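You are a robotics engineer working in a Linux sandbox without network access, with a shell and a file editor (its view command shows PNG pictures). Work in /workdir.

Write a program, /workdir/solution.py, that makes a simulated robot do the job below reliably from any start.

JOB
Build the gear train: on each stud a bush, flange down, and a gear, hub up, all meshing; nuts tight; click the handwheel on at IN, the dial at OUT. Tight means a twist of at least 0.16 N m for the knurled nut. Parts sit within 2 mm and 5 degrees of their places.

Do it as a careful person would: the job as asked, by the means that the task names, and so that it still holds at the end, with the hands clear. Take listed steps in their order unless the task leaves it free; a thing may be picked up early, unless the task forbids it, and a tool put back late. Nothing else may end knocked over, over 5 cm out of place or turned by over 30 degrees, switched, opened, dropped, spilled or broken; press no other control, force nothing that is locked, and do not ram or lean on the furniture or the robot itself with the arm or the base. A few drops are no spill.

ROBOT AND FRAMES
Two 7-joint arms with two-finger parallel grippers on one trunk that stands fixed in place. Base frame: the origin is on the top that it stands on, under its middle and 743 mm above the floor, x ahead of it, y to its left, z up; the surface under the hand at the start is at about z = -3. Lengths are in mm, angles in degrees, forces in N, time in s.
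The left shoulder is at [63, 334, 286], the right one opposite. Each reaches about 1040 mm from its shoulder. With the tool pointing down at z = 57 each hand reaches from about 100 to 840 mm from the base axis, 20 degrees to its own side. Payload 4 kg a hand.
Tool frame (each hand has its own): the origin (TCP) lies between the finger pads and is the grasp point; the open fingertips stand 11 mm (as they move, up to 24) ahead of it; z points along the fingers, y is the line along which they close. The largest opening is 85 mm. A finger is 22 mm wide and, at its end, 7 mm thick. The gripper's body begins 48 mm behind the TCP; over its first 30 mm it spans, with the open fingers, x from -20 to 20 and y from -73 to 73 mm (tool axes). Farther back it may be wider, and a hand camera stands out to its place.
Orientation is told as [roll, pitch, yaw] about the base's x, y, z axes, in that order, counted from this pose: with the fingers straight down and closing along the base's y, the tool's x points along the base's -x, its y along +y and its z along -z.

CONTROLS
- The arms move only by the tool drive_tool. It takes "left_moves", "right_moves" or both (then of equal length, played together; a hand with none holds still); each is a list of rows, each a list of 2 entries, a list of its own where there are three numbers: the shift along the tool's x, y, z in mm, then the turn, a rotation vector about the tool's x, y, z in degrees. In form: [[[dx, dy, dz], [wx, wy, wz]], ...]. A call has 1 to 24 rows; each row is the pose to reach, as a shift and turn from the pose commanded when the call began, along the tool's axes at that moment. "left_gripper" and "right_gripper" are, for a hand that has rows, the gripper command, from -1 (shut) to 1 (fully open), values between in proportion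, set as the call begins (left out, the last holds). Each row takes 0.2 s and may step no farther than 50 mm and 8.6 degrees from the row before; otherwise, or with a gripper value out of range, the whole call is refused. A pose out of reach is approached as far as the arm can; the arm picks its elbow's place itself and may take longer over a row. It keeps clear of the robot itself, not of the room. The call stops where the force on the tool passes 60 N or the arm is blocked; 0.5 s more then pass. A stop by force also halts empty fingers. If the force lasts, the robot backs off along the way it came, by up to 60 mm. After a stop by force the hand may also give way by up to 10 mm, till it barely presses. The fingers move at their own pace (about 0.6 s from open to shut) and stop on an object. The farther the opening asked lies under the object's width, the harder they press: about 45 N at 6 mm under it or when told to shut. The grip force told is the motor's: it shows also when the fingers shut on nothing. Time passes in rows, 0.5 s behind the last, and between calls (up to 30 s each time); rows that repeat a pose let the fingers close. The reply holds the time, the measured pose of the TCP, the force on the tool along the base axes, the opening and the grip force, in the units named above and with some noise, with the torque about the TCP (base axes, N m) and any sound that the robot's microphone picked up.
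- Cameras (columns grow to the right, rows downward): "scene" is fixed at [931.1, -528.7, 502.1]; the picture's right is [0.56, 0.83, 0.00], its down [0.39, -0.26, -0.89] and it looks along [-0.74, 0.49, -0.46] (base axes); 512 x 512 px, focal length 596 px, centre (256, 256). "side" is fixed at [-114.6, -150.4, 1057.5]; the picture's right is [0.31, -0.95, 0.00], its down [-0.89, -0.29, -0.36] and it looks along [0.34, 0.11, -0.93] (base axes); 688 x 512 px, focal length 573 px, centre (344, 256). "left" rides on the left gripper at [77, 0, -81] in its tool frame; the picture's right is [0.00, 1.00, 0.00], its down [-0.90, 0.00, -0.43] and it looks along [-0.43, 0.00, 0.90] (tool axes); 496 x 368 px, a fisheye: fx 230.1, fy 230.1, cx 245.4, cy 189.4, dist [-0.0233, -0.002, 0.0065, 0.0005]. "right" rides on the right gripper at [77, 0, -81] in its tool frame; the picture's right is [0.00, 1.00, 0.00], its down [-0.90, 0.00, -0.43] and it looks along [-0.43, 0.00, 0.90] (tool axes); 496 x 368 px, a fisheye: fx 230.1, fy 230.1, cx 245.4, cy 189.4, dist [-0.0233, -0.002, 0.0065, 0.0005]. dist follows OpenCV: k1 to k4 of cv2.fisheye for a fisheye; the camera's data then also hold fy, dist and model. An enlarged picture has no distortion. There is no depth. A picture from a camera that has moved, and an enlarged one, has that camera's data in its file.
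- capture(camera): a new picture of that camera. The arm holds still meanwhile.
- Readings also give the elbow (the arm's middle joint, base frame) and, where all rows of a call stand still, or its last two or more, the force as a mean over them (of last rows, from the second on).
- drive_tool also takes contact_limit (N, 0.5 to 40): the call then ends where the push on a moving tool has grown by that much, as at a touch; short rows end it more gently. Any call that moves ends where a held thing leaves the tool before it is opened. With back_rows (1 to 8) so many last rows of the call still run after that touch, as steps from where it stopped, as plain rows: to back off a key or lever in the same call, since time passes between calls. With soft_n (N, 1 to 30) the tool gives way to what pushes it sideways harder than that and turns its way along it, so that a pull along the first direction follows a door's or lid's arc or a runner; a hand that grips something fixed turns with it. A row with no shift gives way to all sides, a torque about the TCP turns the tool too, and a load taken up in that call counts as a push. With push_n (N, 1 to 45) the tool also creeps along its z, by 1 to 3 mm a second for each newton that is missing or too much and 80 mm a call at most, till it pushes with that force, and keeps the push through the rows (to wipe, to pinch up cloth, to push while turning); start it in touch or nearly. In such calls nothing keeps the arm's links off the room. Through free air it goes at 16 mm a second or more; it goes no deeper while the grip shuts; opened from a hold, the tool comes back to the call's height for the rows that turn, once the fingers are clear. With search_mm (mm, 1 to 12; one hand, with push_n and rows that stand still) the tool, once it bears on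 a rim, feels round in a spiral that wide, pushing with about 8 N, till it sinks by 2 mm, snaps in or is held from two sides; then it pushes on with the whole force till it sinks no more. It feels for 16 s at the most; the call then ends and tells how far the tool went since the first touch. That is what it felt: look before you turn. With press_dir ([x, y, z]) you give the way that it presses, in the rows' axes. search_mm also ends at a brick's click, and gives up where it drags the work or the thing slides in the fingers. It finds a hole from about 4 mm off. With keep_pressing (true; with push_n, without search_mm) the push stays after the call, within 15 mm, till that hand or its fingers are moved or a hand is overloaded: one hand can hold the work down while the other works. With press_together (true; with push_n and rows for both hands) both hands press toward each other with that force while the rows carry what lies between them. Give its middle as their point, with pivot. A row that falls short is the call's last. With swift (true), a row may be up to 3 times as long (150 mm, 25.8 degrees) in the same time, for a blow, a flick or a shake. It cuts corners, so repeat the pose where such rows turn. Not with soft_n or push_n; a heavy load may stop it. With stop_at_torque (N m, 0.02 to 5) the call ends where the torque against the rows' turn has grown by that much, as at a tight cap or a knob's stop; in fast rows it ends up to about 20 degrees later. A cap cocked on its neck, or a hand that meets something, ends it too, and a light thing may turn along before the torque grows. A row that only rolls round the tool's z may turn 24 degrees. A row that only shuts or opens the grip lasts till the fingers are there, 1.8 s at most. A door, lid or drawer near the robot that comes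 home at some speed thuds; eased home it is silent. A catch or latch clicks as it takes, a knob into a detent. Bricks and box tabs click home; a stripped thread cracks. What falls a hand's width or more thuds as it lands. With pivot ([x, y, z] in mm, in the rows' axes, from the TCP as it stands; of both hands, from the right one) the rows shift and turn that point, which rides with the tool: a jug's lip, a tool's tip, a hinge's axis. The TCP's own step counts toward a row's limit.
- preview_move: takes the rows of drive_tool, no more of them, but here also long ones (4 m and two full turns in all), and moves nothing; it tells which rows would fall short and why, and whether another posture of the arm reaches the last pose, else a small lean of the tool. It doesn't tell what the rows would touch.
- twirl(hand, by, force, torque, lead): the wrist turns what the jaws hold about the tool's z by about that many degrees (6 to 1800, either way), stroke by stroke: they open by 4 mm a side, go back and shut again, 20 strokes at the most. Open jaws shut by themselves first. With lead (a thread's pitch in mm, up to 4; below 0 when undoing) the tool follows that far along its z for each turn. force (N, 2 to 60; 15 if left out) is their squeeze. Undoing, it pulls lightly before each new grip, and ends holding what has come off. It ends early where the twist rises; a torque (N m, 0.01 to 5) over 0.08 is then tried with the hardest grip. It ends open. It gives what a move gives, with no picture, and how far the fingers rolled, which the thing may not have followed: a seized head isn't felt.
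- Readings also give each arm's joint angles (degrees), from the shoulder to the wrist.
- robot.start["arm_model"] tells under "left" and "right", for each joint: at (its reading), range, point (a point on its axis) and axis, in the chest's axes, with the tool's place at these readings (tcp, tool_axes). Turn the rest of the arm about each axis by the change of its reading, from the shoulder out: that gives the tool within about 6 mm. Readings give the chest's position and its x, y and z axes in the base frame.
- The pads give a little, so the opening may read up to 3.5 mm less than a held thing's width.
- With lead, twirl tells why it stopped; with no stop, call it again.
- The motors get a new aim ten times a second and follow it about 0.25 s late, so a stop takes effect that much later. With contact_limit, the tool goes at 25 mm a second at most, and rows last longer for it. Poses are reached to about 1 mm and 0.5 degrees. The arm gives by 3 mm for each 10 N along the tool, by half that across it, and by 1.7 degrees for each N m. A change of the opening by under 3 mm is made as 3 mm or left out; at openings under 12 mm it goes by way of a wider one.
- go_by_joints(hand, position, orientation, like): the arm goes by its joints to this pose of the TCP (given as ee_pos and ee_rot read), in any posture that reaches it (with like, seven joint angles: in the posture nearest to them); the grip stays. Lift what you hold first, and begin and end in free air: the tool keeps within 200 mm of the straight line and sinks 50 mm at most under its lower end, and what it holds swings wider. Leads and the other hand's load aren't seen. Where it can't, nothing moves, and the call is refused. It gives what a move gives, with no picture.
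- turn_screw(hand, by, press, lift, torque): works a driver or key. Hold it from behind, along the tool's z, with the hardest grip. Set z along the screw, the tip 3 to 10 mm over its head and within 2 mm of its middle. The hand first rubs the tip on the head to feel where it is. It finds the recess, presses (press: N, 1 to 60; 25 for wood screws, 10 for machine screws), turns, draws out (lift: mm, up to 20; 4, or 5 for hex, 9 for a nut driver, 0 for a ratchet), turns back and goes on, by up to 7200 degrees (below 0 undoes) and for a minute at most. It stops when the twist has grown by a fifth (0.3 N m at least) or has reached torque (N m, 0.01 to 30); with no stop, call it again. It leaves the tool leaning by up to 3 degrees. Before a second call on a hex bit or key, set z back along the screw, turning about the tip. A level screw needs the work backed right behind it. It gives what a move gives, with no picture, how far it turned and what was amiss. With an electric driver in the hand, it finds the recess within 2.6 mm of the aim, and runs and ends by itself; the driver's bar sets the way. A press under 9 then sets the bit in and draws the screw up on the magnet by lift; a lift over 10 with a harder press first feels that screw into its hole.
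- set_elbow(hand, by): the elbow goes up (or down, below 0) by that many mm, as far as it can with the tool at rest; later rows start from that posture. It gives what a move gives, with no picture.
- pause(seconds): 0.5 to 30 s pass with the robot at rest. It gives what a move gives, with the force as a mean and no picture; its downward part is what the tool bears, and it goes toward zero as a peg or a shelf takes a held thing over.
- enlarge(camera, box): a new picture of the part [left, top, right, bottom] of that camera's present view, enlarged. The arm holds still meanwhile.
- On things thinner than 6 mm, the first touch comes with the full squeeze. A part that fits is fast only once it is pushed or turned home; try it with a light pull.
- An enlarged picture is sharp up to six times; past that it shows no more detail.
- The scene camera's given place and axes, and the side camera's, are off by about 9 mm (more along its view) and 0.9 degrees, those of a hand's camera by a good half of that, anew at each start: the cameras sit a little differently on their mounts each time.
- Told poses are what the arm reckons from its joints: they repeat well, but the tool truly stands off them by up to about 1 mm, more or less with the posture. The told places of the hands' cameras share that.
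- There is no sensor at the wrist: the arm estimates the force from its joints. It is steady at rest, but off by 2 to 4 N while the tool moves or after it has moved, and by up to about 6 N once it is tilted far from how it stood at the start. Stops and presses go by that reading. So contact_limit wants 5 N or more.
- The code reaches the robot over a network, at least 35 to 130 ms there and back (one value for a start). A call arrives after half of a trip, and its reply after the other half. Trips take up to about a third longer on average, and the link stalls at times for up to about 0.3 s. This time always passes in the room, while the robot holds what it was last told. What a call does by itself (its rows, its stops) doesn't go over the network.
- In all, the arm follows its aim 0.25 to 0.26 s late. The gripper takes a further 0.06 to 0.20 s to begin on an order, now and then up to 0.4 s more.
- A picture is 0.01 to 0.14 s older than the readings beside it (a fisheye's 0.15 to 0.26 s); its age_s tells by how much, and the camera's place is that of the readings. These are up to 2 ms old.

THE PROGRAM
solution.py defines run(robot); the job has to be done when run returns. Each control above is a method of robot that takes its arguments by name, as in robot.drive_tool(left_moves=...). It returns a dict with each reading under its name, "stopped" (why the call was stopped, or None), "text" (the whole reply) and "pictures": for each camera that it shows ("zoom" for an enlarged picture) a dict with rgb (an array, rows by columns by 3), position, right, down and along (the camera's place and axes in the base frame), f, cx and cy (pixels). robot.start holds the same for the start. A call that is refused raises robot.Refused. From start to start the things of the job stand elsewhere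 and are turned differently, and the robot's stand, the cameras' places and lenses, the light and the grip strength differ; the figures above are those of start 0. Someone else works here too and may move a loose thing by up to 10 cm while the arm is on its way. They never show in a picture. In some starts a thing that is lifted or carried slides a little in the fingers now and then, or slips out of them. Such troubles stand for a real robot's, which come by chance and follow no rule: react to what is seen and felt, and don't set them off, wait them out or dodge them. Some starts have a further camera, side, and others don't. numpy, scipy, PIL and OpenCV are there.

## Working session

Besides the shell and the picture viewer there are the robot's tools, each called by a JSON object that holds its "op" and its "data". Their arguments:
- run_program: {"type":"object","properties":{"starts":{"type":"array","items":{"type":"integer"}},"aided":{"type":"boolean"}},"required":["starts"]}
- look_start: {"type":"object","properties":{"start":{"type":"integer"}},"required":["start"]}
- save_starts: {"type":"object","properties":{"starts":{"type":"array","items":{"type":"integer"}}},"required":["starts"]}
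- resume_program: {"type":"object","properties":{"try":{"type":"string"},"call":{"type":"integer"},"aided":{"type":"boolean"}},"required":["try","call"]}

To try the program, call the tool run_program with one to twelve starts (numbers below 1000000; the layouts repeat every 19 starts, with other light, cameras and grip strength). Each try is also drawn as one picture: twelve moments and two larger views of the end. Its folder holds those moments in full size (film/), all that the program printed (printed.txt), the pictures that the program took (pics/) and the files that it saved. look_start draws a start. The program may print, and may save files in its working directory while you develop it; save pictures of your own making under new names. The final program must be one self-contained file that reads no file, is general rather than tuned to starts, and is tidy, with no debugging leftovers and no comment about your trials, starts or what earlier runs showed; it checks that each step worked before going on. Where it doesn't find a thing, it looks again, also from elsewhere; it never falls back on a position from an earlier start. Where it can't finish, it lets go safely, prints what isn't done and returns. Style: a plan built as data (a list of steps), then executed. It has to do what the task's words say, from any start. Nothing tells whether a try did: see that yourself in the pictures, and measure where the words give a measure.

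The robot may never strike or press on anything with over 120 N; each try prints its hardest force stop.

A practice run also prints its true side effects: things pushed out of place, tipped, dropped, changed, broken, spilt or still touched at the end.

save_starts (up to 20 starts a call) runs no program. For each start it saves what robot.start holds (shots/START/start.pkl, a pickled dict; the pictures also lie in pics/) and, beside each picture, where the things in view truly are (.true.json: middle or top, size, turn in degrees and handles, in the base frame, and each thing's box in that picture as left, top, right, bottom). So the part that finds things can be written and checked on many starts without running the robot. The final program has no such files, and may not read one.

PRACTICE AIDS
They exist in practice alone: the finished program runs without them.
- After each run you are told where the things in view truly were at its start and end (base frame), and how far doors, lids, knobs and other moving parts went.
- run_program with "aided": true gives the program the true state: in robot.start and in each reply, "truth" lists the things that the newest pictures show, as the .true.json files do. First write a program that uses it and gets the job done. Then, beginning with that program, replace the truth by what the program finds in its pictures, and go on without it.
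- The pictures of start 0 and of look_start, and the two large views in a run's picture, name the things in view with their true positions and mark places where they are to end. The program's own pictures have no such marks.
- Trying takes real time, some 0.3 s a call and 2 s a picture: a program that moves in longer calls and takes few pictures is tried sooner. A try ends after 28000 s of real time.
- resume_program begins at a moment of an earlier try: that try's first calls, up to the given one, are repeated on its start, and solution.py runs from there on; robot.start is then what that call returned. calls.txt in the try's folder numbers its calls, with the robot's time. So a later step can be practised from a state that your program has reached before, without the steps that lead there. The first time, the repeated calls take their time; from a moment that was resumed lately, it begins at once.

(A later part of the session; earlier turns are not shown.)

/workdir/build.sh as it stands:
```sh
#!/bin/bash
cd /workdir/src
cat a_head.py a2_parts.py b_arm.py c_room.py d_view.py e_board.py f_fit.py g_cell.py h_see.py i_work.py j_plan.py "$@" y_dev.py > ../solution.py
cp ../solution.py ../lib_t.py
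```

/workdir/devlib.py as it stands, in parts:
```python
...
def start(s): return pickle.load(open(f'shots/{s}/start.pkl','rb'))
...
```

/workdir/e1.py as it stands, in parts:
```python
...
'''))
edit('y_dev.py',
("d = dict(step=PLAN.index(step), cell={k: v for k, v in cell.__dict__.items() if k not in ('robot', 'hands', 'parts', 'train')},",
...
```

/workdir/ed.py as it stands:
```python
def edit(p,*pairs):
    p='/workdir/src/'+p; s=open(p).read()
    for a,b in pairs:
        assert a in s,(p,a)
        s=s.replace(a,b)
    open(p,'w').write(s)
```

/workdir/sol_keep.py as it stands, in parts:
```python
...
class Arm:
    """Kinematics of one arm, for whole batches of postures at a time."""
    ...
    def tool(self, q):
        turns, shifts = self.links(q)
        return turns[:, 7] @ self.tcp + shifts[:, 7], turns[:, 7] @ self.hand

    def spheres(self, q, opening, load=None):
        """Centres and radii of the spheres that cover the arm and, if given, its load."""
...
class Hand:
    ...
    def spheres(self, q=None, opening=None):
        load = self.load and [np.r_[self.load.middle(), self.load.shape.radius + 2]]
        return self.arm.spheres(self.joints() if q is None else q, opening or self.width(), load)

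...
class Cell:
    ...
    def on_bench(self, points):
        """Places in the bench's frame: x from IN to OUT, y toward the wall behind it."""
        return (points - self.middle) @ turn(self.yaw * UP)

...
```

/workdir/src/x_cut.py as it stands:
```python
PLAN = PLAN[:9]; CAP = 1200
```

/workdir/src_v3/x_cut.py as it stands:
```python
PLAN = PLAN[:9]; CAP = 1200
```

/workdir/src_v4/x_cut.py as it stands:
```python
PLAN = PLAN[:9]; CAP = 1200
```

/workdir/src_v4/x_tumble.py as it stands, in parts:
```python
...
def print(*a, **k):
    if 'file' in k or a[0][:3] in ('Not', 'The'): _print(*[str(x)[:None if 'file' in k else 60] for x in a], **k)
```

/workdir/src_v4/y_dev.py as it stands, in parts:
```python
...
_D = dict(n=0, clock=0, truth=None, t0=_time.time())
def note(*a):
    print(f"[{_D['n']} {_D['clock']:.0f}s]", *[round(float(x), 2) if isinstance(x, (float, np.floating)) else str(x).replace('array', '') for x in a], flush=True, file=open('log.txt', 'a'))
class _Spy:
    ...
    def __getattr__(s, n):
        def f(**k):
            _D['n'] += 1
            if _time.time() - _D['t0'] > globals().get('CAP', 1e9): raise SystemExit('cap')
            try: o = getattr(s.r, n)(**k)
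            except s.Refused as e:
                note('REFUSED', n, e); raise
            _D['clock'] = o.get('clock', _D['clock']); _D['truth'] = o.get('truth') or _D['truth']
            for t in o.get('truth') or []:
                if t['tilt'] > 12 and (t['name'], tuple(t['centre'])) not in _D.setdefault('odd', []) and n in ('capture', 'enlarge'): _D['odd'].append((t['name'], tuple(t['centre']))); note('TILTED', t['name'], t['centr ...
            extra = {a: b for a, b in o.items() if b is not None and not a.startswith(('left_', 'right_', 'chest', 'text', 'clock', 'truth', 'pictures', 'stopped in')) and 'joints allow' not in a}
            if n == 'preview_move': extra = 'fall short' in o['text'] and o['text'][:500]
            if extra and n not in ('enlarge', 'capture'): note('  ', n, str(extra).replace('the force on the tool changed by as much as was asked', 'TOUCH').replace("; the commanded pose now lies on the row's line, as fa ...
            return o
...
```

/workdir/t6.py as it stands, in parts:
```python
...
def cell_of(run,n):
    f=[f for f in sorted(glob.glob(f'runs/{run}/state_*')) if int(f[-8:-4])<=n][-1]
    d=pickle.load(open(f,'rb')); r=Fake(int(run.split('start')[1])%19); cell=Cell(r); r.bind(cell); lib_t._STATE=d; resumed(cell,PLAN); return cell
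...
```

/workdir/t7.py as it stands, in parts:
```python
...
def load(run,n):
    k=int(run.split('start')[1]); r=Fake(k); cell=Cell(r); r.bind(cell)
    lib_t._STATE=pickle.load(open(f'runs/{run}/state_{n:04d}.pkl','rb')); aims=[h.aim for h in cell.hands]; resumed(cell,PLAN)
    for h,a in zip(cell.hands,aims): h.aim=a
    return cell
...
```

```bash
cd /workdir && cp sol_keep.py lib_t.py; cat > t11.py <<'EOF'
from t6 import *
for n in (4,25,900):
    c=cell_of('023_start103',n); h=c.hands[0]
    h.arm=Arm('left',pickle.load(open('runs/023_start103/arm_model.pkl','rb'))['left'],[-.1,-.1,285.6])
    q=np.array([26.0, -24.7, -22.4, 113.0, 5.1, -86.0, 4.2]); C,r=h.spheres(q); L=c.on_bench(C[0]); i=np.argmax(L[:,1]+r)
    print(c.middle,c.yaw,i,L[i],L[i,1]+r[i],c.on_bench(h.arm.shoulder),h.arm.tool(q)[0])
EOF
python t11.py; grep -n -A12 "^\[28[0-9] " runs/022_start19/log.txt | cut -c1-200 | head -24; sed -n 288,308p runs/022_start19/calls.txt;  grep -B8 "wrist leant" runs/021_start11/log.txt | cut -c1-200; ls runs/023_start103/pics | head -20
```

```text
[220.  25.  -5.] 355.0 13 [-331.55  380.21  676.62] 436.2084443843062 [-186.06  289.79  290.6 ] [[ 73.37 112.74 965.23]]
[220.  23.  -5.] 357.0 13 [-318.19  393.55  676.62] 449.54513817905615 [-175.94  298.1   290.6 ] [[ 73.37 112.74 965.23]]
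[220.    27.    -2.67] 358.5 13 [-307.67  397.74  674.29] 453.74081632288215 [-167.97  298.61  288.27] [[ 73.37 112.74 965.23]]
90:[283 332s] REFUSED go_by_joints it found no way there; nothing moved
91:[283 332s] refused leg right [ 25.6  67.8 -64.5  87.3 -78.1  -3.2 -71.8] [ 15.4   46.23 -34.25  99.17  -8.    72.98 -43.23] [294.73 390.63 205.56 219.28 -45.58 143.17] 31.91
92:[284 332s] REFUSED go_by_joints it found no way there; nothing moved
93:[284 332s] refused leg right [ 25.6  67.8 -64.5  87.3 -78.1  -3.2 -71.8] [ 33.69  43.46 -11.2   97.57 -35.6   66.46 -31.28] [294.73 390.63 205.56 221.37  67.91 134.55] 26.09
94:[285 332s] REFUSED go_by_joints it found no way there; nothing moved
95:[285 332s] refused leg right [ 25.6  67.8 -64.5  87.3 -78.1  -3.2 -71.8] [  2.29  59.16 -62.1   98.66  12.24  73.51 -66.2 ] [294.73 390.63 205.56 219.28 -45.58 143.17] 31.91
96:[286 332s] REFUSED go_by_joints it found no way there; nothing moved
97:[286 332s] refused leg right [ 25.6  67.8 -64.5  87.3 -78.1  -3.2 -71.8] [ -0.4   39.73 -36.99 116.78 -21.26  53.51 -47.81] [294.73 390.63 205.56 216.47 -55.36 143.17] 31.91
98:[287 332s] REFUSED go_by_joints it found no way there; nothing moved
99:[287 332s] refused leg right [ 25.6  67.8 -64.5  87.3 -78.1  -3.2 -71.8] [ -2.19  74.8  -83.47  98.49  30.22  80.95 -87.05] [294.73 390.63 205.56 219.28 -45.58 143.17] 31.91
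100-[294 347s] FLUNG bush 45 -45 [-32.62 -38.46  74.4 ] [199.62 -45.23  67.57]
101-[294 347s] ===== bush on stud 4
102-[296 360s]    go_by_joints {'stopped': 'stopped (left hand): the arm was blocked (hand on something outside) (M)', 'the left wrist leant on something, up to 88 N': '', 'hardest press of base, trun
103-[296 360s] TROUBLE bush on stud 4 stopped (left hand): the arm was blocked (hand on something outside); the commanded pose is now the measured one
104-[296 360s] ===== bush on stud 4
105-[297 363s]    go_by_joints {'the left wrist leant on something, up to 7 N': '', 'hardest press of base, trunk or arm so far': '84 N', 'stops so far': 1}
106-[298 366s]    go_by_joints {'the left wrist leant on something, up to 9 N': '', 'hardest press of base, trunk or arm so far': '84 N', 'stops so far': 1}
107-[299 367s]    pause {'the left wrist leant on something, up to 7 N': '', 'hardest press of base, trunk or arm so far': '84 N', 'stops so far': 1}
108-[300 367s] TILTED gear bush [250.0, -60.0, 26.0] 99
109-[301 367s]    spot [  45.89 -260.17   25.17] bush 0.0 [  45.89 -260.17   25.17] [0. 0. 1.] []
110-[302 372s]    go_by_joints {'the left wrist leant on something, up to 9 N': '', 'hardest press of base, trunk or arm so far': '84 N', 'stops so far': 1}
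111-[303 373s]    pause {'the left wrist leant on something, up to 9 N': '', 'hardest press of base, trunk or arm so far': '84 N', 'stops so far': 1}
288 346.1 s drive_tool
289 347.3 s drive_tool
290 353.1 s go_by_joints
291 360.3 s go_by_joints
292 363.4 s go_by_joints
293 365.7 s go_by_joints
294 366.8 s pause
295 367.0 s capture
296 367.4 s enlarge
297 371.9 s go_by_joints
298 373.1 s pause
299 373.2 s enlarge
300 376.6 s go_by_joints
301 380.0 s go_by_joints
302 381.1 s pause
303 381.2 s enlarge
304 386.6 s go_by_joints
305 391.4 s go_by_joints
306 394.4 s go_by_joints
307 396.2 s go_by_joints
308 400.1 s go_by_joints
[871 1920s]    spot [125.24 295.22  29.3 ] nut 0.66 [146.84 287.22  18.3 ] [ 0.67 -0.04 -0.74] []
[872 1920s]    spot [447.74 192.72  29.3 ] nut 0.78 [447.74 192.72   7.  ] [ 0.19 -0.19  0.96] [('urled nut', [449.0, 193.0, 5.0], 180)]
[893 1976s] examine [447.74 192.72  29.3 ] nut 0.64 [449.14 192.12   4.5 ] [-0.05  0.01 -1.  ] [('urled nut', [449.0, 193.0, 5.0], 180)]
[899 2019s] take nut left [449.14 192.12  13.3 ] lean 60.0 1021.04
[902 2021s] tumbled sight [-0.5  0.   0. ] 0.64
[905 2026s] gripped 22.1 [ 0.78  0.07 14.9 ] true [('urled nut', ([-12.88,  -0.23,  23.85]), 180, 122.0)]
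[913 2046s]    drive_tool {'stopped': "stopped in row 23 (left hand): TOUCH"}
[913 2046s] put aside 75.0 [480.26 159.56  10.63] 3.17 [('urled nut', ([ 4.99, -0.48, 31.4 ]), 75, -161.0)]
[915 2049s]    drive_tool {'stopped': 'stopped in row 2 (left hand): the arm was blocked (M)', 'the left wrist leant on something, up to 41 N': '', 'stops so far': 1}
000_left.json
000_left.png
000_right.json
000_right.png
000_scene.json
000_scene.png
000_side.json
000_side.png
001_scene.json
001_scene.png
002_right.json
002_right.png
003_left.json
003_left.png
004_side.json
004_side.png
008_zoom.json
008_zoom.png
009_zoom.json
009_zoom.png
```

View /workdir/runs/024_start103/film.png

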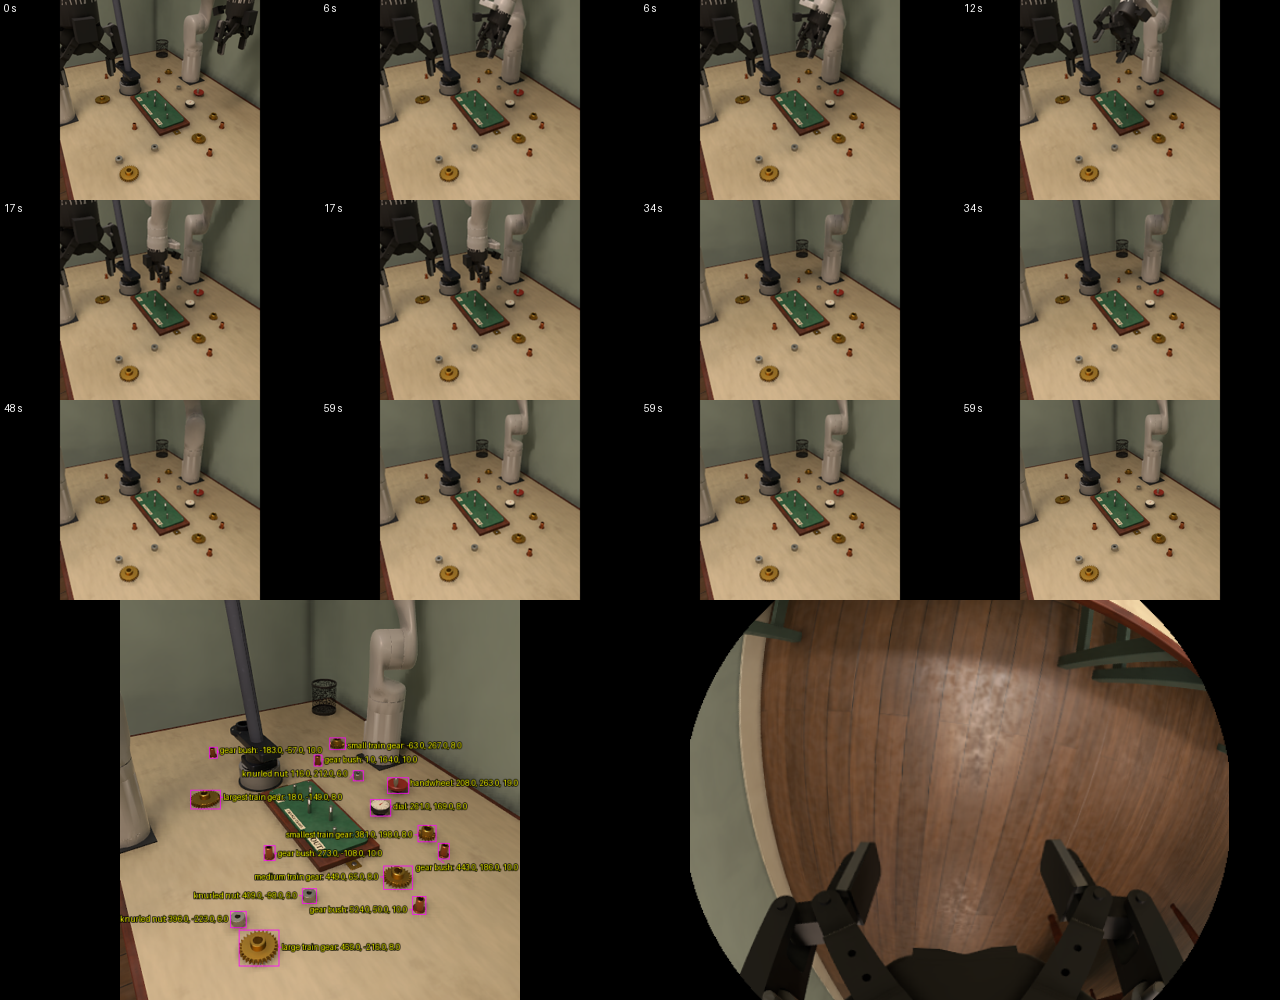

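```bash
cd /workdir && python - <<'EOF'
from ed import edit
edit('y_dev.py',("            extra = {a: b","""            if n == 'go_by_joints':
                got = np.array(o[k['hand'] + '_joint angles']); print(_D['n'], k['hand'], *np.round(np.r_[_D.get(k['hand'], got * 0), k['like'], got], 1), file=open('legs.txt', 'a'))
                if np.abs(got - k['like']).max() > 3: note('STRAY', k['hand'], _D.get(k['hand']), np.array(k['like']), got)
            for h in ('left', 'right'): _D[h] = np.array(o.get(h + '_joint angles', _D.get(h, np.zeros(7))))
            if any('leant' in a for a in o): note('LEANT', _D['left'], _D['right'])
            extra = {a: b"""),("'stopped in'))","'stopped in', 'stops so', 'hardest'))"))
EOF
grep -n "20[45][0-9]\.[0-9] s" runs/021_start11/calls.txt; cat > solution.py <<'EOF'
def run(robot):
    print({k: v for k, v in robot.start.items() if 'joint' in k or 'stopped' == k or 'left_ee' in k or 'left_cont' in k})
EOF
```

```text
910:910 2040.0 s go_by_joints
911:911 2040.0 s preview_move
912:912 2041.2 s drive_tool
913:913 2046.5 s drive_tool
914:914 2047.6 s drive_tool
915:915 2048.8 s drive_tool
916:916 2050.4 s drive_tool
917:917 2054.9 s go_by_joints
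918:918 2056.0 s pause
919:919 2056.0 s capture
920:920 2056.4 s enlarge
921:921 2057.9 s enlarge
922:922 2059.8 s enlarge
```

{"op": "resume_program", "data": {"try": "022_start19", "call": 291}}

```text
start 19: the program ran to its end; ended at 358 s after 0 calls; force stops 0; side effects: none; picture: runs/026_start19/film.png
truly, at the start (base frame, mm): gear bush middle [152.0, 267.0, 6.0], turned 147.0 degrees; smallest train gear middle [453.0, 83.0, 4.0], turned 63.0 degrees; gear bush middle [223.0, 150.0, 6.0], turned 73.0 degrees; large train gear middle [211.0, -224.0, 4.0], turned -168.0 degrees; gear bush middle [390.0, -198.0, 6.0], turned -125.0 degrees; small train gear middle [301.0, 241.0, 4.0], turned -14.0 degrees; gear bush middle [490.0, -99.0, 6.0], turned -126.0 degrees; largest train gear middle [119.0, 156.0, 4.0], turned -126.0 degrees; gear bush middle [567.0, -91.0, 6.0], turned 100.0 degrees; medium train gear middle [466.0, -364.0, 4.0], turned -121.0 degrees; knurled nut middle [55.0, -73.0, 1.0], turned -68.0 degrees; knurled nut middle [464.0, -213.0, 1.0], turned 24.0 degrees; knurled nut middle [513.0, -287.0, 1.0], turned 156.0 degrees; handwheel middle [-101.0, 2.0, 15.0], turned 149.0 degrees; dial middle [421.0, 3.0, 3.0], turned 88.0 degrees
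truly, at the end (base frame, mm): gear bush middle [229.0, -81.0, 26.0], turned 20.0 degrees; smallest train gear middle [453.0, 83.0, 4.0], turned 63.0 degrees; gear bush middle [176.0, 18.0, 30.0], turned 58.0 degrees; large train gear middle [211.0, -224.0, 4.0], turned -168.0 degrees; gear bush middle [219.0, 8.0, 30.0], turned -79.0 degrees; small train gear middle [301.0, 241.0, 4.0], turned -14.0 degrees; gear bush middle [237.0, -37.0, 30.0], turned -98.0 degrees; largest train gear middle [119.0, 156.0, 4.0], turned -126.0 degrees; gear bush middle [567.0, -91.0, 6.0], turned 100.0 degrees; medium train gear middle [466.0, -364.0, 4.0], turned -121.0 degrees; knurled nut middle [55.0, -73.0, 1.0], turned -68.0 degrees; knurled nut middle [464.0, -213.0, 1.0], turned 24.0 degrees; knurled nut middle [513.0, -287.0, 1.0], turned 156.0 degrees; handwheel middle [-101.0, 2.0, 15.0], turned 149.0 degrees; dial middle [421.0, 3.0, 3.0], turned 88.0 degrees; pen pot middle [22.0, 550.0, 42.0], turned -38.0 degrees
{'stopped': 'stopped (left hand): the arm was blocked; the commanded pose is now the measured one', 'left_ee_pos': [23.3, 531.1, 235.0], 'left_ee_rot': [-7.3, -13.1, -87.2], 'left_contact_force': [0.0, -0.2, -0.4], 'left_joint angles': [-93.5, 1.4, -3.1, 121.9, 7.3, 70.3, -4.8], 'right_joint angles': [-44.0, 25.1, 1.4, 89.9, -0.7, 65.1, -9.4]}
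```

```bash
cd /workdir && echo "PLAN = PLAN[:5]" > src/x_cut.py; ./build.sh x_cut.py
```

```text
(no output)
```

{"op": "run_program", "data": {"starts": [103], "aided": true}}

```text
start 103: the program ran to its end; ended at 297 s after 205 calls; force stops 0; side effects: none; picture: runs/027_start103/film.png
truly, at the start (base frame, mm): gear bush middle [1.0, 164.0, 10.0], turned 176.0 degrees; smallest train gear middle [381.0, 198.0, 8.0], turned -72.0 degrees; gear bush middle [-183.0, -57.0, 10.0], turned 67.0 degrees; large train gear middle [459.0, -216.0, 8.0], turned -90.0 degrees; gear bush middle [273.0, -108.0, 10.0], turned 48.0 degrees; small train gear middle [-63.0, 267.0, 8.0], turned 157.0 degrees; gear bush middle [524.0, 50.0, 10.0], turned -167.0 degrees; largest train gear middle [18.0, -149.0, 8.0], turned -69.0 degrees; gear bush middle [443.0, 186.0, 10.0], turned -20.0 degrees; medium train gear middle [449.0, 65.0, 8.0], turned 92.0 degrees; knurled nut middle [116.0, 212.0, 6.0], turned 82.0 degrees; knurled nut middle [409.0, -98.0, 6.0], turned 60.0 degrees; knurled nut middle [396.0, -223.0, 6.0], turned 100.0 degrees; handwheel middle [208.0, 263.0, 19.0], turned -57.0 degrees; dial middle [261.0, 169.0, 8.0], turned 17.0 degrees
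truly, at the end (base frame, mm): gear bush middle [1.0, 164.0, 10.0], turned 176.0 degrees; smallest train gear middle [381.0, 198.0, 8.0], turned -72.0 degrees; gear bush middle [-183.0, -57.0, 10.0], turned 67.0 degrees; large train gear middle [459.0, -216.0, 8.0], turned -90.0 degrees; gear bush middle [273.0, -108.0, 10.0], turned 48.0 degrees; small train gear middle [-63.0, 267.0, 8.0], turned 157.0 degrees; gear bush middle [524.0, 50.0, 10.0], turned -167.0 degrees; largest train gear middle [18.0, -149.0, 8.0], turned -69.0 degrees; gear bush middle [443.0, 186.0, 10.0], turned -20.0 degrees; medium train gear middle [449.0, 65.0, 8.0], turned 92.0 degrees; knurled nut middle [116.0, 212.0, 6.0], turned 82.0 degrees; knurled nut middle [409.0, -98.0, 6.0], turned 60.0 degrees; knurled nut middle [396.0, -223.0, 6.0], turned 100.0 degrees; handwheel middle [208.0, 263.0, 19.0], turned -57.0 degrees; dial middle [261.0, 169.0, 8.0], turned 17.0 degrees; pen pot middle [-303.0, 371.0, 47.0], turned -3.0 degrees
measure the studs with the left hand: stopped (left hand): the arm was blocked (forearm on something outside); the commanded pose is now the measured one
The gear train is built.
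```

```bash
cd /workdir && d=$(ls -d runs/*start103 | tail -1); grep -E "STRAY|LEANT|REFUSED" $d/log.txt | cut -c1-250; python -c "
import numpy as np
L=np.loadtxt('$d/legs.txt',usecols=range(2,23)); print(np.abs(L[:,7:14]-L[:,14:]).max(1).round(1))"
```

```text
[5 6s] STRAY left [0. 0. 0. 0. 0. 0. 0.] [-42.73 -16.46 -63.26 125.64 -44.67  62.78  96.19] [-38.3 -14.4 -61.6 125.7 -42.8  60.2  93.3]
[22 34s] STRAY left [  22.    29.2  -54.7  118.8 -147.8  -48.    -2.8] [ 14.38  56.35 -99.28 113.2  -10.46 -28.93 -47.86] [  29.2   19.9  -47.   113.7   41.8  -45.7 -133.5]
[23 36s] STRAY left [  29.2   19.9  -47.   113.7   41.8  -45.7 -133.5] [  27.84   71.23 -125.3   113.41   24.82  -42.56  -60.85] [   9.1   20.2  -79.3  113.2   33.4  -80.9 -134.2]
[24 47s] STRAY left [   9.1   20.2  -79.3  113.2   33.4  -80.9 -134.2] [  41.3    86.1  -151.31  113.63   60.11  -56.2   -73.83] [-50.1 -14.3 -97.5 112.6 145.6 107.4 -29.2]
[25 54s] STRAY left [-50.1 -14.3 -97.5 112.6 145.6 107.4 -29.2] [  27.22   20.1  -147.62  133.9    -0.08  -57.35  -25.92] [ 50.6 -12.3 -57.1 110.8 144.9 102.7 -90.2]
[25 54s] LEANT [ 50.6 -12.3 -57.1 110.8 144.9 102.7 -90.2] [-46.   25.1  -1.4  89.9   0.7  65.1 141.5]
[26 59s] LEANT [  71.7   10.3  -10.1   97.    69.4   98.1 -116.2] [-46.   25.1  -1.4  89.9   0.7  65.1 141.6]
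[42 81s] STRAY left [ 60.5  19.4  -2.5 118.9   1.2  41.8  29. ] [ 56.84  27.89  14.31 114.36  53.82  -9.2   15.21] [ 56.1  27.9  13.2 114.3  50.5  -8.8  18.7]
[43 85s] STRAY left [ 56.1  27.9  13.2 114.3  50.5  -8.8  18.7] [ 53.19  36.39  31.11 109.82 106.43 -60.21   1.43] [ 50.4  35.8  27.2 109.8 107.6 -58.2   1.1]
[44 87s] STRAY left [ 50.4  35.8  27.2 109.8 107.6 -58.2   1.1] [ 48.61  40.92  38.83 114.18 131.24 -88.7   -6.8 ] [ 46.6  39.7  35.5 114.4 132.1 -86.6  -8.4]
[57 100s] STRAY left [ 98.6  22.7  58.8 114.2 156.4 -55.9   4.9] [119.7   23.7   61.99 126.21 150.51 -46.11 114.55] [117.3  22.4  58.1 126.1 152.8 -45.1 111.8]
[80 124s] STRAY left [103.9  25.5  55.  121.1 151.3 -47.3 -58.5] [128.88   9.99  45.38 122.27 114.71   6.82 -98.23] [121.1   9.3  36.4 122.  110.3   8.5 -93.1]
[81 127s] STRAY left [121.1   9.3  36.4 122.  110.3   8.5 -93.1] [ 153.85   -5.52   35.77  123.44   78.12   60.94 -137.96] [ 145.1   -4.8   27.8  123.4   77.9   59.7 -137.8]
[82 129s] STRAY left [ 145.1   -4.8   27.8  123.4   77.9   59.7 -137.8] [ 166.72  -11.56   23.78  121.31   51.89   86.37 -157.43] [ 158.8  -10.7   17.5  121.1   51.1   84.7 -155.9]
[83 131s] STRAY left [ 158.8  -10.7   17.5  121.1   51.1   84.7 -155.9] [ 169.92   -9.6     9.33  116.16   33.12   88.16 -159.97] [ 163.4   -9.3    3.8  116.1   32.7   87.3 -159.1]
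[84 137s] STRAY left [ 163.4   -9.3    3.8  116.1   32.7   87.3 -159.1] [165.   25.    0.   90.    0.   65.  -58.5] [162.9  25.2  -3.2  89.8   1.6  65.2 -60.1]
[86 144s] STRAY right [10.  23.1 -2.3 89.6  1.  67.3 80.1] [68.36 20.95  0.03 89.38 -0.01 69.67 19.17] [66.2 21.  -3.2 89.5  1.3 69.5 17.8]
[103 166s] STRAY left [132.   -1.1 -29.9  18.3  23.9  68.7 -23.1] [108.33   1.57   9.31  30.36  25.85  64.07 -12.24] [ 95.2   2.   -5.5  29.9  27.7  64.4 -12.5]
[108 181s] STRAY right [ 52.4 -13.1   2.7  39.5 -78.9  71.9 -47.8] [ 35.77 -27.22 -12.49  15.85 -97.11  78.87 -20.32] [ 36.9 -27.  -16.   15.8 -92.7  78.2 -20.4]
[110 188s] STRAY right [ 83.4 -30.6  -2.6  77.8 -87.7  66.3 -60.7] [ 132.51  -33.74    7.33  139.78  -77.77   52.88 -100.64] [127.  -33.6   5.2 139.9 -78.5  56.4 -99.5]
[111 192s] STRAY right [127.  -33.6   5.2 139.9 -78.5  56.4 -99.5] [ 160.22   -0.74   21.36  139.75  -66.23   66.95 -150.07] [ 149.5   -0.2   10.7  139.5  -66.4   67.2 -150. ]
[113 196s] STRAY right [ 157.3   33.8   40.6  105.6  -61.4   74.  -144.2] [ 149.84   46.18   56.69   73.65  -52.55   75.22 -137.01] [ 148.4   45.1   53.4   73.5  -50.4   73.9 -138.1]
[125 213s] STRAY right [137.8  57.5  54.1  83.6  -1.4  83.4 -80. ] [147.12  47.61  35.56  79.81  -1.73  77.82 -30.36] [145.   46.9  31.6  79.4   0.8  78.1 -32.3]
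[127 220s] STRAY right [160.  -44.1 -11.5 131.7 -42.2  53.6  28.4] [117.86 -11.42  33.14 123.54  -9.    71.32  51.29] [113.8 -10.8  30.3 123.6  -9.9  71.4  52.9]
[136 233s] STRAY right [ 40.   36.  -17.8  98.4  -7.4  58.4 114.3] [ 76.18  21.77   0.02 113.81  -0.01  44.43 102.34] [ 73.9  21.8  -3.2 113.9   2.   44.4 100.1]
[143 242s] STRAY right [ 73.7  21.8  -3.3 113.8   1.9  44.4 100.1] [ 87.44  32.67  45.45 104.88 -28.23  54.39 -31.05] [ 85.5  31.6  42.2 105.  -26.1  53.2 -33.1]
[157 255s] STRAY right [ 98.3  29.1  46.6 111.2 -27.   50.9 -39.3] [ 44.73   1.96   0.11 102.3   -7.87  74.96  85.11] [ 52.5   1.7   8.3 102.6  -8.3  75.   85.7]
[180 279s] STRAY left [  13.4   30.7  -41.3   27.6  -40.4   82.3 -113.4] [  24.41   12.04  -89.6    10.3   -75.78   79.04 -168.98] [  25.    11.6  -83.5    9.9  -81.2   79.7 -169.2]
[182 286s] STRAY left [  71.1    4.3  -87.    42.5  -27.4  106.8 -105.7] [ 113.9    18.67  -83.54   93.28   31.04   94.31 -127.24] [ 114.6   15.9  -79.2   93.3   28.5   92.4 -123.7]
[  4.4   2.3   0.3   1.4  85.6  73.4 163.6 160.    3.    1.1   2.5   3.5
   3.9   3.3   1.8   3.9   2.7   1.1   2.9   1.5   9.    8.8   7.9   6.5
   3.2   1.6   3.2   1.5   1.6   2.8  14.8   0.6   2.3   2.8   0.9   4.4
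   0.7   5.5  10.7   0.3   3.3   0.7   0.4   2.2   2.1   1.8   4.    1.9
   4.1   1.6   2.8   3.2   3.2   2.6   8.2   0.3   2.4   6.1   2.1   4.3]
```

```bash
cd /workdir && wc -l src/*.py && cat src/a_head.py src/a2_parts.py src/b_arm.py src/c_room.py
```

```text
    73 src/a2_parts.py
    84 src/a_head.py
   131 src/b_arm.py
   100 src/c_room.py
    59 src/d_view.py
    26 src/e_board.py
   202 src/f_fit.py
   327 src/g_cell.py
   342 src/h_see.py
   403 src/i_work.py
    50 src/j_plan.py
     1 src/x_cap.py
     1 src/x_cut.py
    54 src/x_exp1.py
    15 src/x_exp2.py
    35 src/x_exp3.py
    41 src/x_stress.py
    32 src/x_tumble.py
    68 src/y_dev.py
  2044 total
"""Builds the gear train: bushes, gears, knurled nuts, handwheel and dial.

Lengths are in mm, angles in degrees, places in the base frame unless told otherwise.
"""
import contextlib
import itertools
from dataclasses import dataclass, field, replace
from operator import itemgetter

import cv2
import numpy as np
from scipy import ndimage
from scipy.optimize import least_squares
from scipy.spatial.transform import Rotation

UP = np.array([0.0, 0.0, 1.0])
POINTING_DOWN = np.diag([-1.0, 1.0, -1.0])


class Trouble(Exception):
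    """A step did not work out this time."""


class Hopeless(Trouble):
    """Another attempt would not help."""


class Dropped(Trouble):
    """The held part has left the fingers."""

    def __init__(self, part):
        super().__init__(f"the {part.shape.name} is not in the fingers any more")
        self.part = part


# ---------------------------------------------------------------- geometry

def unit(v):
    return v / (np.linalg.norm(v, axis=-1, keepdims=True) + 1e-12)


def turn(vector):
    return Rotation.from_rotvec(vector, degrees=True).as_matrix()


def turn_vector(matrix):
    return Rotation.from_matrix(matrix).as_rotvec(degrees=True)


def righting(axis):
    """The least turn that makes an axis point up."""
    hinge = np.cross(axis, UP)
    return turn(unit(hinge + [1e-7, 0, 0]) * np.degrees(np.arctan2(np.linalg.norm(hinge), axis[2])))


def apply(matrices, vectors):
    return (matrices @ np.asarray(vectors, float)[..., None])[..., 0]


def tool_axes(yaw, lean=0.0):
    """Tool axes for a yaw, and a lean about the closing line that lifts the camera's side."""
    yaw, lean = np.broadcast_arrays(np.asarray(yaw, float), np.asarray(lean, float))
    return turn(yaw[..., None] * UP) @ turn(lean[..., None] * [0, 1, 0]) @ POINTING_DOWN


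def heading(angle):
    angle = np.radians(angle)
    return np.stack([np.cos(angle), np.sin(angle), np.zeros_like(angle)], -1)


def bearing(v):
    return np.degrees(np.arctan2(v[..., 1], v[..., 0]))


def apart(a, b):
    """Distance as seen from above."""
    return np.linalg.norm(np.asarray(a)[..., :2] - np.asarray(b)[..., :2], axis=-1)


def combinations(*choices):
    """Every combination of the choices, as one flat array for each of them."""
    return [grid.ravel() for grid in np.meshgrid(*choices, indexing="ij")]


# ---------------------------------------------------------------- the kit

@dataclass(frozen=True)
class Shape:
    """A round part, measured along its axis from its foot. Levels are heights over the plate."""
    name: str
    height: float
    rings: tuple                # (radius, height) of the circular edges that show from above
    drums: tuple                # (radius, from, to) of its smooth cylinders; the first is the one to grip
    tiers: tuple = ()           # (radius, from, to) of all its cylinders, roughly
    bores: tuple = ()           # (radius, height) of the circles on its flat faces
    tints: tuple = ((-0.08, 0.14), (-0.06, 0.26))   # ranges of red over green and of green over blue
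    grip_height: float = 0.0    # the fingertips stay this far above the foot
    caught: float = 0.0         # with its foot under this level, it has passed the rim it goes over
    home: float = 0.0           # the level of its foot in the finished train
    teeth: int = 0

    @property
    def width(self):
        return 2 * self.drums[0][0]

    @property
    def radius(self):
        return max(self.tiers + self.drums)[0]

    @property
    def middle(self):
        return self.tiers[-1][2] / 2

    def depth(self, upness):
        """How far it reaches under its foot, given the upward part of its axis."""
        slant = np.sqrt(max(1 - upness ** 2, 0))
        return max(radius * slant - end * upness for radius, *ends in self.tiers for end in ends)

    def all_round(self):
        """A rougher model that holds from every side."""
        rims = tuple((radius, end) for radius, *ends in self.tiers for end in ends)
        return replace(self, rings=self.bores + rims, drums=self.tiers)


# With teeth of module 2, a gear's pitch radius equals their number. All have the same hub.
GEARS = [Shape(f"{name} gear", 21, rings=((7.45, 20.4), (12.1, 19.8), (11.2, 21)), drums=((12.1, 9, 19.8),),
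               tiers=((teeth + 2, 0, 9), (12.1, 9, 21)),
               bores=((7.45, 0), (7.45, 21), (teeth - 2.8, 0), (teeth - 2.8, 9)),
               tints=((-0.03, 0.33), (0.25, 1)), grip_height=10.5, caught=22, home=2.8, teeth=teeth)
         for name, teeth in zip(("smallest", "small", "medium", "large", "largest"), range(16, 33, 4))]
BUSH = Shape("bush", 24.5, rings=((4.3, 24), (6.2, 24.5), (7, 23.2), (10.4, 2.8)),
             drums=((7, 3, 23.2), (10.4, 0, 2.8)), tiers=((10.4, 0, 2.8), (7, 2.8, 24.3)),
             bores=((4.3, 0), (4.3, 24.3)), tints=((0.18, 0.6), (0.19, 0.65)),
             grip_height=8, caught=18, home=0)
NUT = Shape("nut", 16, rings=((4.4, 15.7), (11.1, 16), (11.5, 0.8)), drums=((11.5, 0.8, 15),),
            tiers=((9.6, 0, 3.3), (11.4, 3.3, 16)), bores=((4.4, 0), (4.4, 16)),
            grip_height=4, caught=34, home=24.5)
HANDWHEEL = Shape("handwheel", 43, rings=((24.9, 17.8), (23, 19.8), (24.9, 10.5)),
                  drums=((24.9, 10.5, 17.8), (15, 0, 10.5)), tiers=((15, 0, 10), (24.6, 10, 19.5)),
                  bores=((12.3, 0),), tints=((0.27, 0.7), (0, 0.3)), grip_height=5, caught=21.5, home=18.2)
DIAL = Shape("dial", 20, rings=((20.2, 20), (22, 18.6), (22, 8.5)), drums=((22, 8.5, 18.6), (15, 0, 8.5)),
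             tiers=((15, 0, 8.5), (22, 8.5, 19.5)), bores=((12.3, 0), (20.2, 20)),
             grip_height=5, caught=21.5, home=18.2)
KIT = [BUSH] * 5 + GEARS + [NUT] * 3 + [HANDWHEEL, DIAL]
KNOB, KNOB_CIRCLE = Shape("knob", 43, rings=((2.5, 43), (5, 40)), drums=((5, 28, 40),)), 19
THINNEST = 9        # fingers that shut farther than this hold no part
WHEEL_FACE = 20     # height of the flat top of the handwheel and of the dial
THREAD_PITCH, NUT_TORQUE = 1.25, 0.25

PLATE_HALF, PLINTH_HALF, PLATE_HEIGHT = np.array([130, 55]), np.array([144, 69]), 24.0
LABELS = [((-90, -43), (16, 10)), ((0, -47), (41, 6)), ((91, -43), (22, 10))]
PLAIN_STUD = Shape("stud", 24, rings=((2.9, 24), (4, 22.4)), drums=((4, 18, 22.4),))
THREADED_STUD = Shape("stud", 36.6, rings=((3.1, 36.6), (4, 34.9)), drums=((4, 28, 34.9),))
STUDS = [PLAIN_STUD] + [THREADED_STUD] * 3 + [PLAIN_STUD]    # from IN to OUT
BENCH_HALF = np.array([636, 395])


# ---------------------------------------------------------------- arm model

# Spheres that cover a stretched arm: joints before it, sideways, height over the shoulder, radius.
ARM_SPHERES = np.array([
    (0, 0, -250, 56), (0, 0, -200, 56), (0, 0, -150, 54), (0, 0, -100, 54), (1, -14, -50, 56),
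    (1, -22, 0, 56), (2, 34, 0, 56), (2, 42, 65, 52), (2, 28, 130, 54), (2, 12, 185, 54),
    (3, 12, 240, 54), (3, 28, 295, 54), (3, 42, 355, 52), (3, 34, 421, 56), (4, -24, 421, 56),
    (4, -32, 480, 48), (4, -20, 535, 46), (4, -4, 585, 44), (5, 0, 635, 44), (5, 16, 685, 44),
    (5, 24, 735, 46), (6, -26, 735, 46), (6, -18, 785, 44), (6, 0, 830, 44)], float)
COLUMN = 6      # so many of them stand over the arm's foot
FOREARM = 17    # from this one on they can meet that column
# Spheres that cover the gripper's body and the cameras, in the tool frame.
HAND_SPHERES = np.array([
    (0, 0, -175, 46), (0, 0, -140, 45), (0, 0, -108, 43), (0, -18, -68, 24), (0, 18, -68, 24),
    (52, -26, -160, 27), (52, 26, -160, 27), (84, 0, -96, 27), (-40, 0, -115, 24)], float)


def fingertip(opening):
    """How far the fingertips stand ahead of the TCP."""
    return float(np.interp(opening, [0, 15, 30, 45, 60, 72, 85],
                           [24.3, 24.0, 23.0, 21.2, 18.3, 15.2, 11.0]))


def finger_spheres(opening):
    tip, y = fingertip(opening), opening / 2
    one = np.array([
        (-7, y + 3.5, tip - 4, 5), (7, y + 3.5, tip - 4, 5), (0, y + 3.5, tip - 20, 11.5),
        (0, y + 10, tip - 42, 16), (0, 30 + 0.55 * y, tip - 64, 20), (0, 46, -80, 22)])
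    return np.vstack([one, one * [1, -1, 1, 1]])


class Arm:
    """Kinematics of one arm, for whole batches of postures at a time."""

    def __init__(self, name, model, chest):
        self.name = name
        self.low, self.high = np.array(model["range"]).T
        points = np.vstack([model["point"], model["tcp"]]) + chest
        axes = unit(np.vstack([model["axis"], model["tool_axes"]]))
        for j, angle in enumerate(model["at"]):
            back = turn(-angle * axes[j])
            points[j + 1:] = (points[j + 1:] - points[j]) @ back.T + points[j]
            axes[j + 1:] = axes[j + 1:] @ back.T
        self.points, self.tcp = points[:7], points[7]
        self.axes, self.hand = axes[:7], Rotation.from_matrix(axes[7:].T).as_matrix()
        self.shoulder = np.r_[points[0, :2], points[1, 2]]
        self.lengths = np.diff(points[[1, 3, 5, 7], 2])
        side = np.sign(self.shoulder[1])
        self.body = self.shoulder + ARM_SPHERES[:, :3] * [0, side, 1]

    def links(self, q):
        """Turn and shift of the foot and each link, away from the stretched arm."""
        q = np.atleast_2d(q)
        turns, shifts = [np.tile(np.eye(3), (len(q), 1, 1))], [np.zeros((len(q), 3))]
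        for j in range(7):
            step = turn(q[:, j, None] * self.axes[j])
            shifts.append(shifts[-1] + apply(turns[-1], self.points[j] - step @ self.points[j]))
            turns.append(turns[-1] @ step)
        return np.stack(turns, 1), np.stack(shifts, 1)

    def tool(self, q):
        turns, shifts = self.links(q)
        return turns[:, 7] @ self.tcp + shifts[:, 7], turns[:, 7] @ self.hand

    def spheres(self, q, opening, load=None):
        """Centres and radii of the spheres that cover the arm and, if given, its load."""
        turns, shifts = self.links(q)
        link = ARM_SPHERES[:, 0].astype(int)
        hand = np.vstack([HAND_SPHERES, finger_spheres(opening)] + ([] if load is None else [load]))
        stretched = hand[:, :3] @ self.hand.T + self.tcp
        centres = [apply(turns[:, link], self.body) + shifts[:, link],
                   stretched @ turns[:, 7].transpose(0, 2, 1) + shifts[:, 7:]]
        return np.concatenate(centres, 1), np.r_[ARM_SPHERES[:, 3], hand[:, 3]]

    def slack(self, q):
        """How far the nearest joint is from its stop."""
        return np.minimum(q - self.low, self.high - q).min(-1)

    def follow(self, q, places, axes, rounds=5):
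        """The postures next to q that give these tool poses, and which of them do."""
        q = np.array(q, float, ndmin=2)
        for _ in range(rounds):
            turns, shifts = self.links(q)
            tcp = turns[:, 7] @ self.tcp + shifts[:, 7]
            twist = turn_vector(axes @ (turns[:, 7] @ self.hand).transpose(0, 2, 1))
            miss = np.hstack([places - tcp, 300 * np.radians(twist)])
            spin = apply(turns[:, :7], self.axes)
            lever = tcp[:, None] - apply(turns[:, :7], self.points) - shifts[:, :7]
            rates = np.concatenate([np.cross(spin, lever), 300 * spin], 2)
            normal = rates.transpose(0, 2, 1) @ rates + 30 * np.eye(6)
            q += np.clip(np.degrees(rates @ np.linalg.solve(normal, miss[..., None]))[..., 0], -25, 25)
        return q, (np.linalg.norm(miss, axis=1) < 1) & (self.slack(q) > 2)

    def postures(self, places, axes, swivels=(0, -25, 25, -50, 50, -75, 75)):
        """All kinds of postures for a batch of tool poses, and the pose that each one serves."""
        upper, fore, hand = self.lengths
        reach = places - hand * axes[:, :, 2] - self.shoulder
        span = np.linalg.norm(reach, axis=1)
        index, swivel = combinations(np.flatnonzero((span > 240) & (span < upper + fore - 3)),
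                                     np.radians(swivels))
        if not len(index):
            return np.zeros((0, 7)), index
        reach, span = reach[index], span[index, None]
        along = reach / span
        level = unit(np.cross(along, UP))
        out = np.cos(swivel)[:, None] * np.cross(level, along) + np.sin(swivel)[:, None] * level
        cosine = (upper ** 2 + span ** 2 - fore ** 2) / (2 * upper * span)
        first = cosine * along + np.sqrt(1 - cosine ** 2) * out
        second = unit(reach - upper * first)
        hinge = unit(np.cross(first, second))
        bend = np.degrees(np.arccos(np.sum(first * second, 1, keepdims=True)))
        forearm = np.stack([np.cross(hinge, second), hinge, second], 1)
        shoulders = self.ball_joint(np.stack([np.cross(hinge, first), hinge, first], 2))
        wrists = self.ball_joint(forearm @ axes[index] @ self.hand.T)
        q = np.vstack([np.hstack([s, bend, w]) for s in shoulders for w in wrists])
        q, index = q * np.sign(self.axes.sum(1)), np.tile(index, 4)
        keep = self.slack(q) > 0
        if not keep.any():
            return q[keep], index[keep]
        q, good = self.follow(q[keep], places[index[keep]], axes[index[keep]], 4)
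        return q[good], index[keep][good]

    @staticmethod
    def ball_joint(m):
        """Both sets of z, y, z angles that make up these turns."""
        a = np.arctan2(m[:, 1, 2], m[:, 0, 2])
        rest = np.cos(a)[:, None] * m[:, 1] - np.sin(a)[:, None] * m[:, 0]
        one = np.degrees([a, np.arccos(np.clip(m[:, 2, 2], -1, 1)), np.arctan2(rest[:, 0], rest[:, 1])]).T
        return one, (one * [1, -1, 1] + [0, 180, 0]) % 360 - 180


# ---------------------------------------------------------------- obstacles and paths

@dataclass
class Solid:
    """A box whose edges along its third axis are rounded; fully rounded, it is a cylinder."""
    centre: tuple
    half: tuple
    rounding: float = 0.0
    axes: np.ndarray = field(default_factory=lambda: np.eye(3))

    def distance(self, points):
        over = np.abs((points - self.centre) @ self.axes) - self.half
        flat = self.corner(over[..., 0] + self.rounding, over[..., 1] + self.rounding)
        return self.corner(flat - self.rounding, over[..., 2])

    @staticmethod
    def corner(a, b):
        return np.hypot(np.maximum(a, 0), np.maximum(b, 0)) + np.minimum(np.maximum(a, b), 0)


# The robot's mast (foot, neck, plate, boss, pole, head) and the plates under its arms.
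TRUNK = [Solid((0, 0, 20), (53, 53, 30), 53), Solid((0, 0, 65), (40, 40, 22), 40),
         Solid((-18, 0, 98), (97, 34, 16), 12), Solid((-76, 0, 104), (39, 39, 22), 39),
         Solid((-78, 0, 420), (20, 20, 325), 20, turn([0, -14.2, 0])),
         Solid((-135, 0, 790), (70, 75, 100), 20),
         Solid((60, 330, -3), (52, 52, 6)), Solid((60, -330, -3), (52, 52, 6))]
MAST_SPHERES = np.array([(0, 0, 20, 60), (0, 0, 65, 45), (-135, 0, 790, 110)]
                        + [(x, 0, 100, 40) for x in (-78, -40, 0, 30, 55)]
                        + [(-0.253 * z, 0, 112 + z, 22) for z in range(0, 620, 20)])


def sphere_gaps(centres, radii, others, other_radii):
    """For each posture of a batch, the least gap between two sets of spheres."""
    squares = (np.sum(centres ** 2, -1)[..., None] + np.sum(others ** 2, -1)[..., None, :]
               - 2 * centres @ np.swapaxes(others, -1, -2))
    return (np.sqrt(np.maximum(squares, 0)) - radii[:, None] - other_radii).min((-2, -1))


def between(a, b, step=2.5):
    return np.linspace(a, b, int(np.abs(b - a).max() / step) + 2)


def find_path(arm, start, goal, gaps, rng, wanted=25.0):
    """Joint waypoints from start to goal along which gaps(postures) stays wide enough."""
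    ends = np.array([start, goal])
    at_ends = gaps(ends)

    def free(q):
        away = np.linalg.norm(q[:, None] - ends, axis=-1)
        return gaps(q) > np.minimum((at_ends - 2 + 0.25 * away).min(1), wanted)

    def grow(tree, aim):
        nodes, parents = tree
        near = int(np.argmin(np.linalg.norm(np.array(nodes) - aim, axis=1)))
        steps = between(nodes[near], aim)[1:]
        clear = free(steps)
        count = len(steps) if clear.all() else int(np.argmin(clear) * 0.8)
        if count:
            nodes.append(steps[count - 1])
            parents.append(near)
        return count > 0, clear.all()

    def branch(tree):
        chain = [len(tree[0]) - 1]
        while chain[-1]:
            chain.append(tree[1][chain[-1]])
        return [tree[0][i] for i in chain]

    if free(between(start, goal)).all():
        return [start, goal]
    trees = ([start], [0]), ([goal], [0])
    for attempt in range(700):
        own, other = trees[attempt % 2], trees[1 - attempt % 2]
        aim = start + rng.random(7) * (goal - start) + rng.normal(0, 12 + attempt / 10, 7)
        if grow(own, np.clip(aim, arm.low + 5, arm.high - 5))[0] and grow(other, own[0][-1])[1]:
            break
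    else:
        return None
    path = branch(trees[0])[::-1] + branch(trees[1])[1:]
    for _ in range(60):
        i, j = np.sort(rng.integers(0, len(path) - 1, 2))
        a, b = (path[k] + rng.random() * (path[k + 1] - path[k]) for k in (i, j))
        if i < j and free(between(a, b)).all():
            path = path[:i + 1] + [a, b] + path[j + 1:]
    short = [0]
    while short[-1] < len(path) - 1:
        short.append(next(j for j in range(len(path) - 1, short[-1], -1)
                          if j == short[-1] + 1 or free(between(path[short[-1]], path[j])).all()))
    return [path[i] for i in short]


def gentle_legs(arm, a, b):
    """Splits a joint move till the tool neither swings wide nor sinks on any leg."""
    places = arm.tool(np.linspace(a, b, 15))[0]
    swing = np.linalg.norm(places - np.linspace(places[0], places[-1], 15), axis=1).max()
    if swing < 170 and places[:, 2].min() > places[[0, -1], 2].min() - 35:
        return [b]
    return gentle_legs(arm, a, (a + b) / 2) + gentle_legs(arm, (a + b) / 2, b)
```

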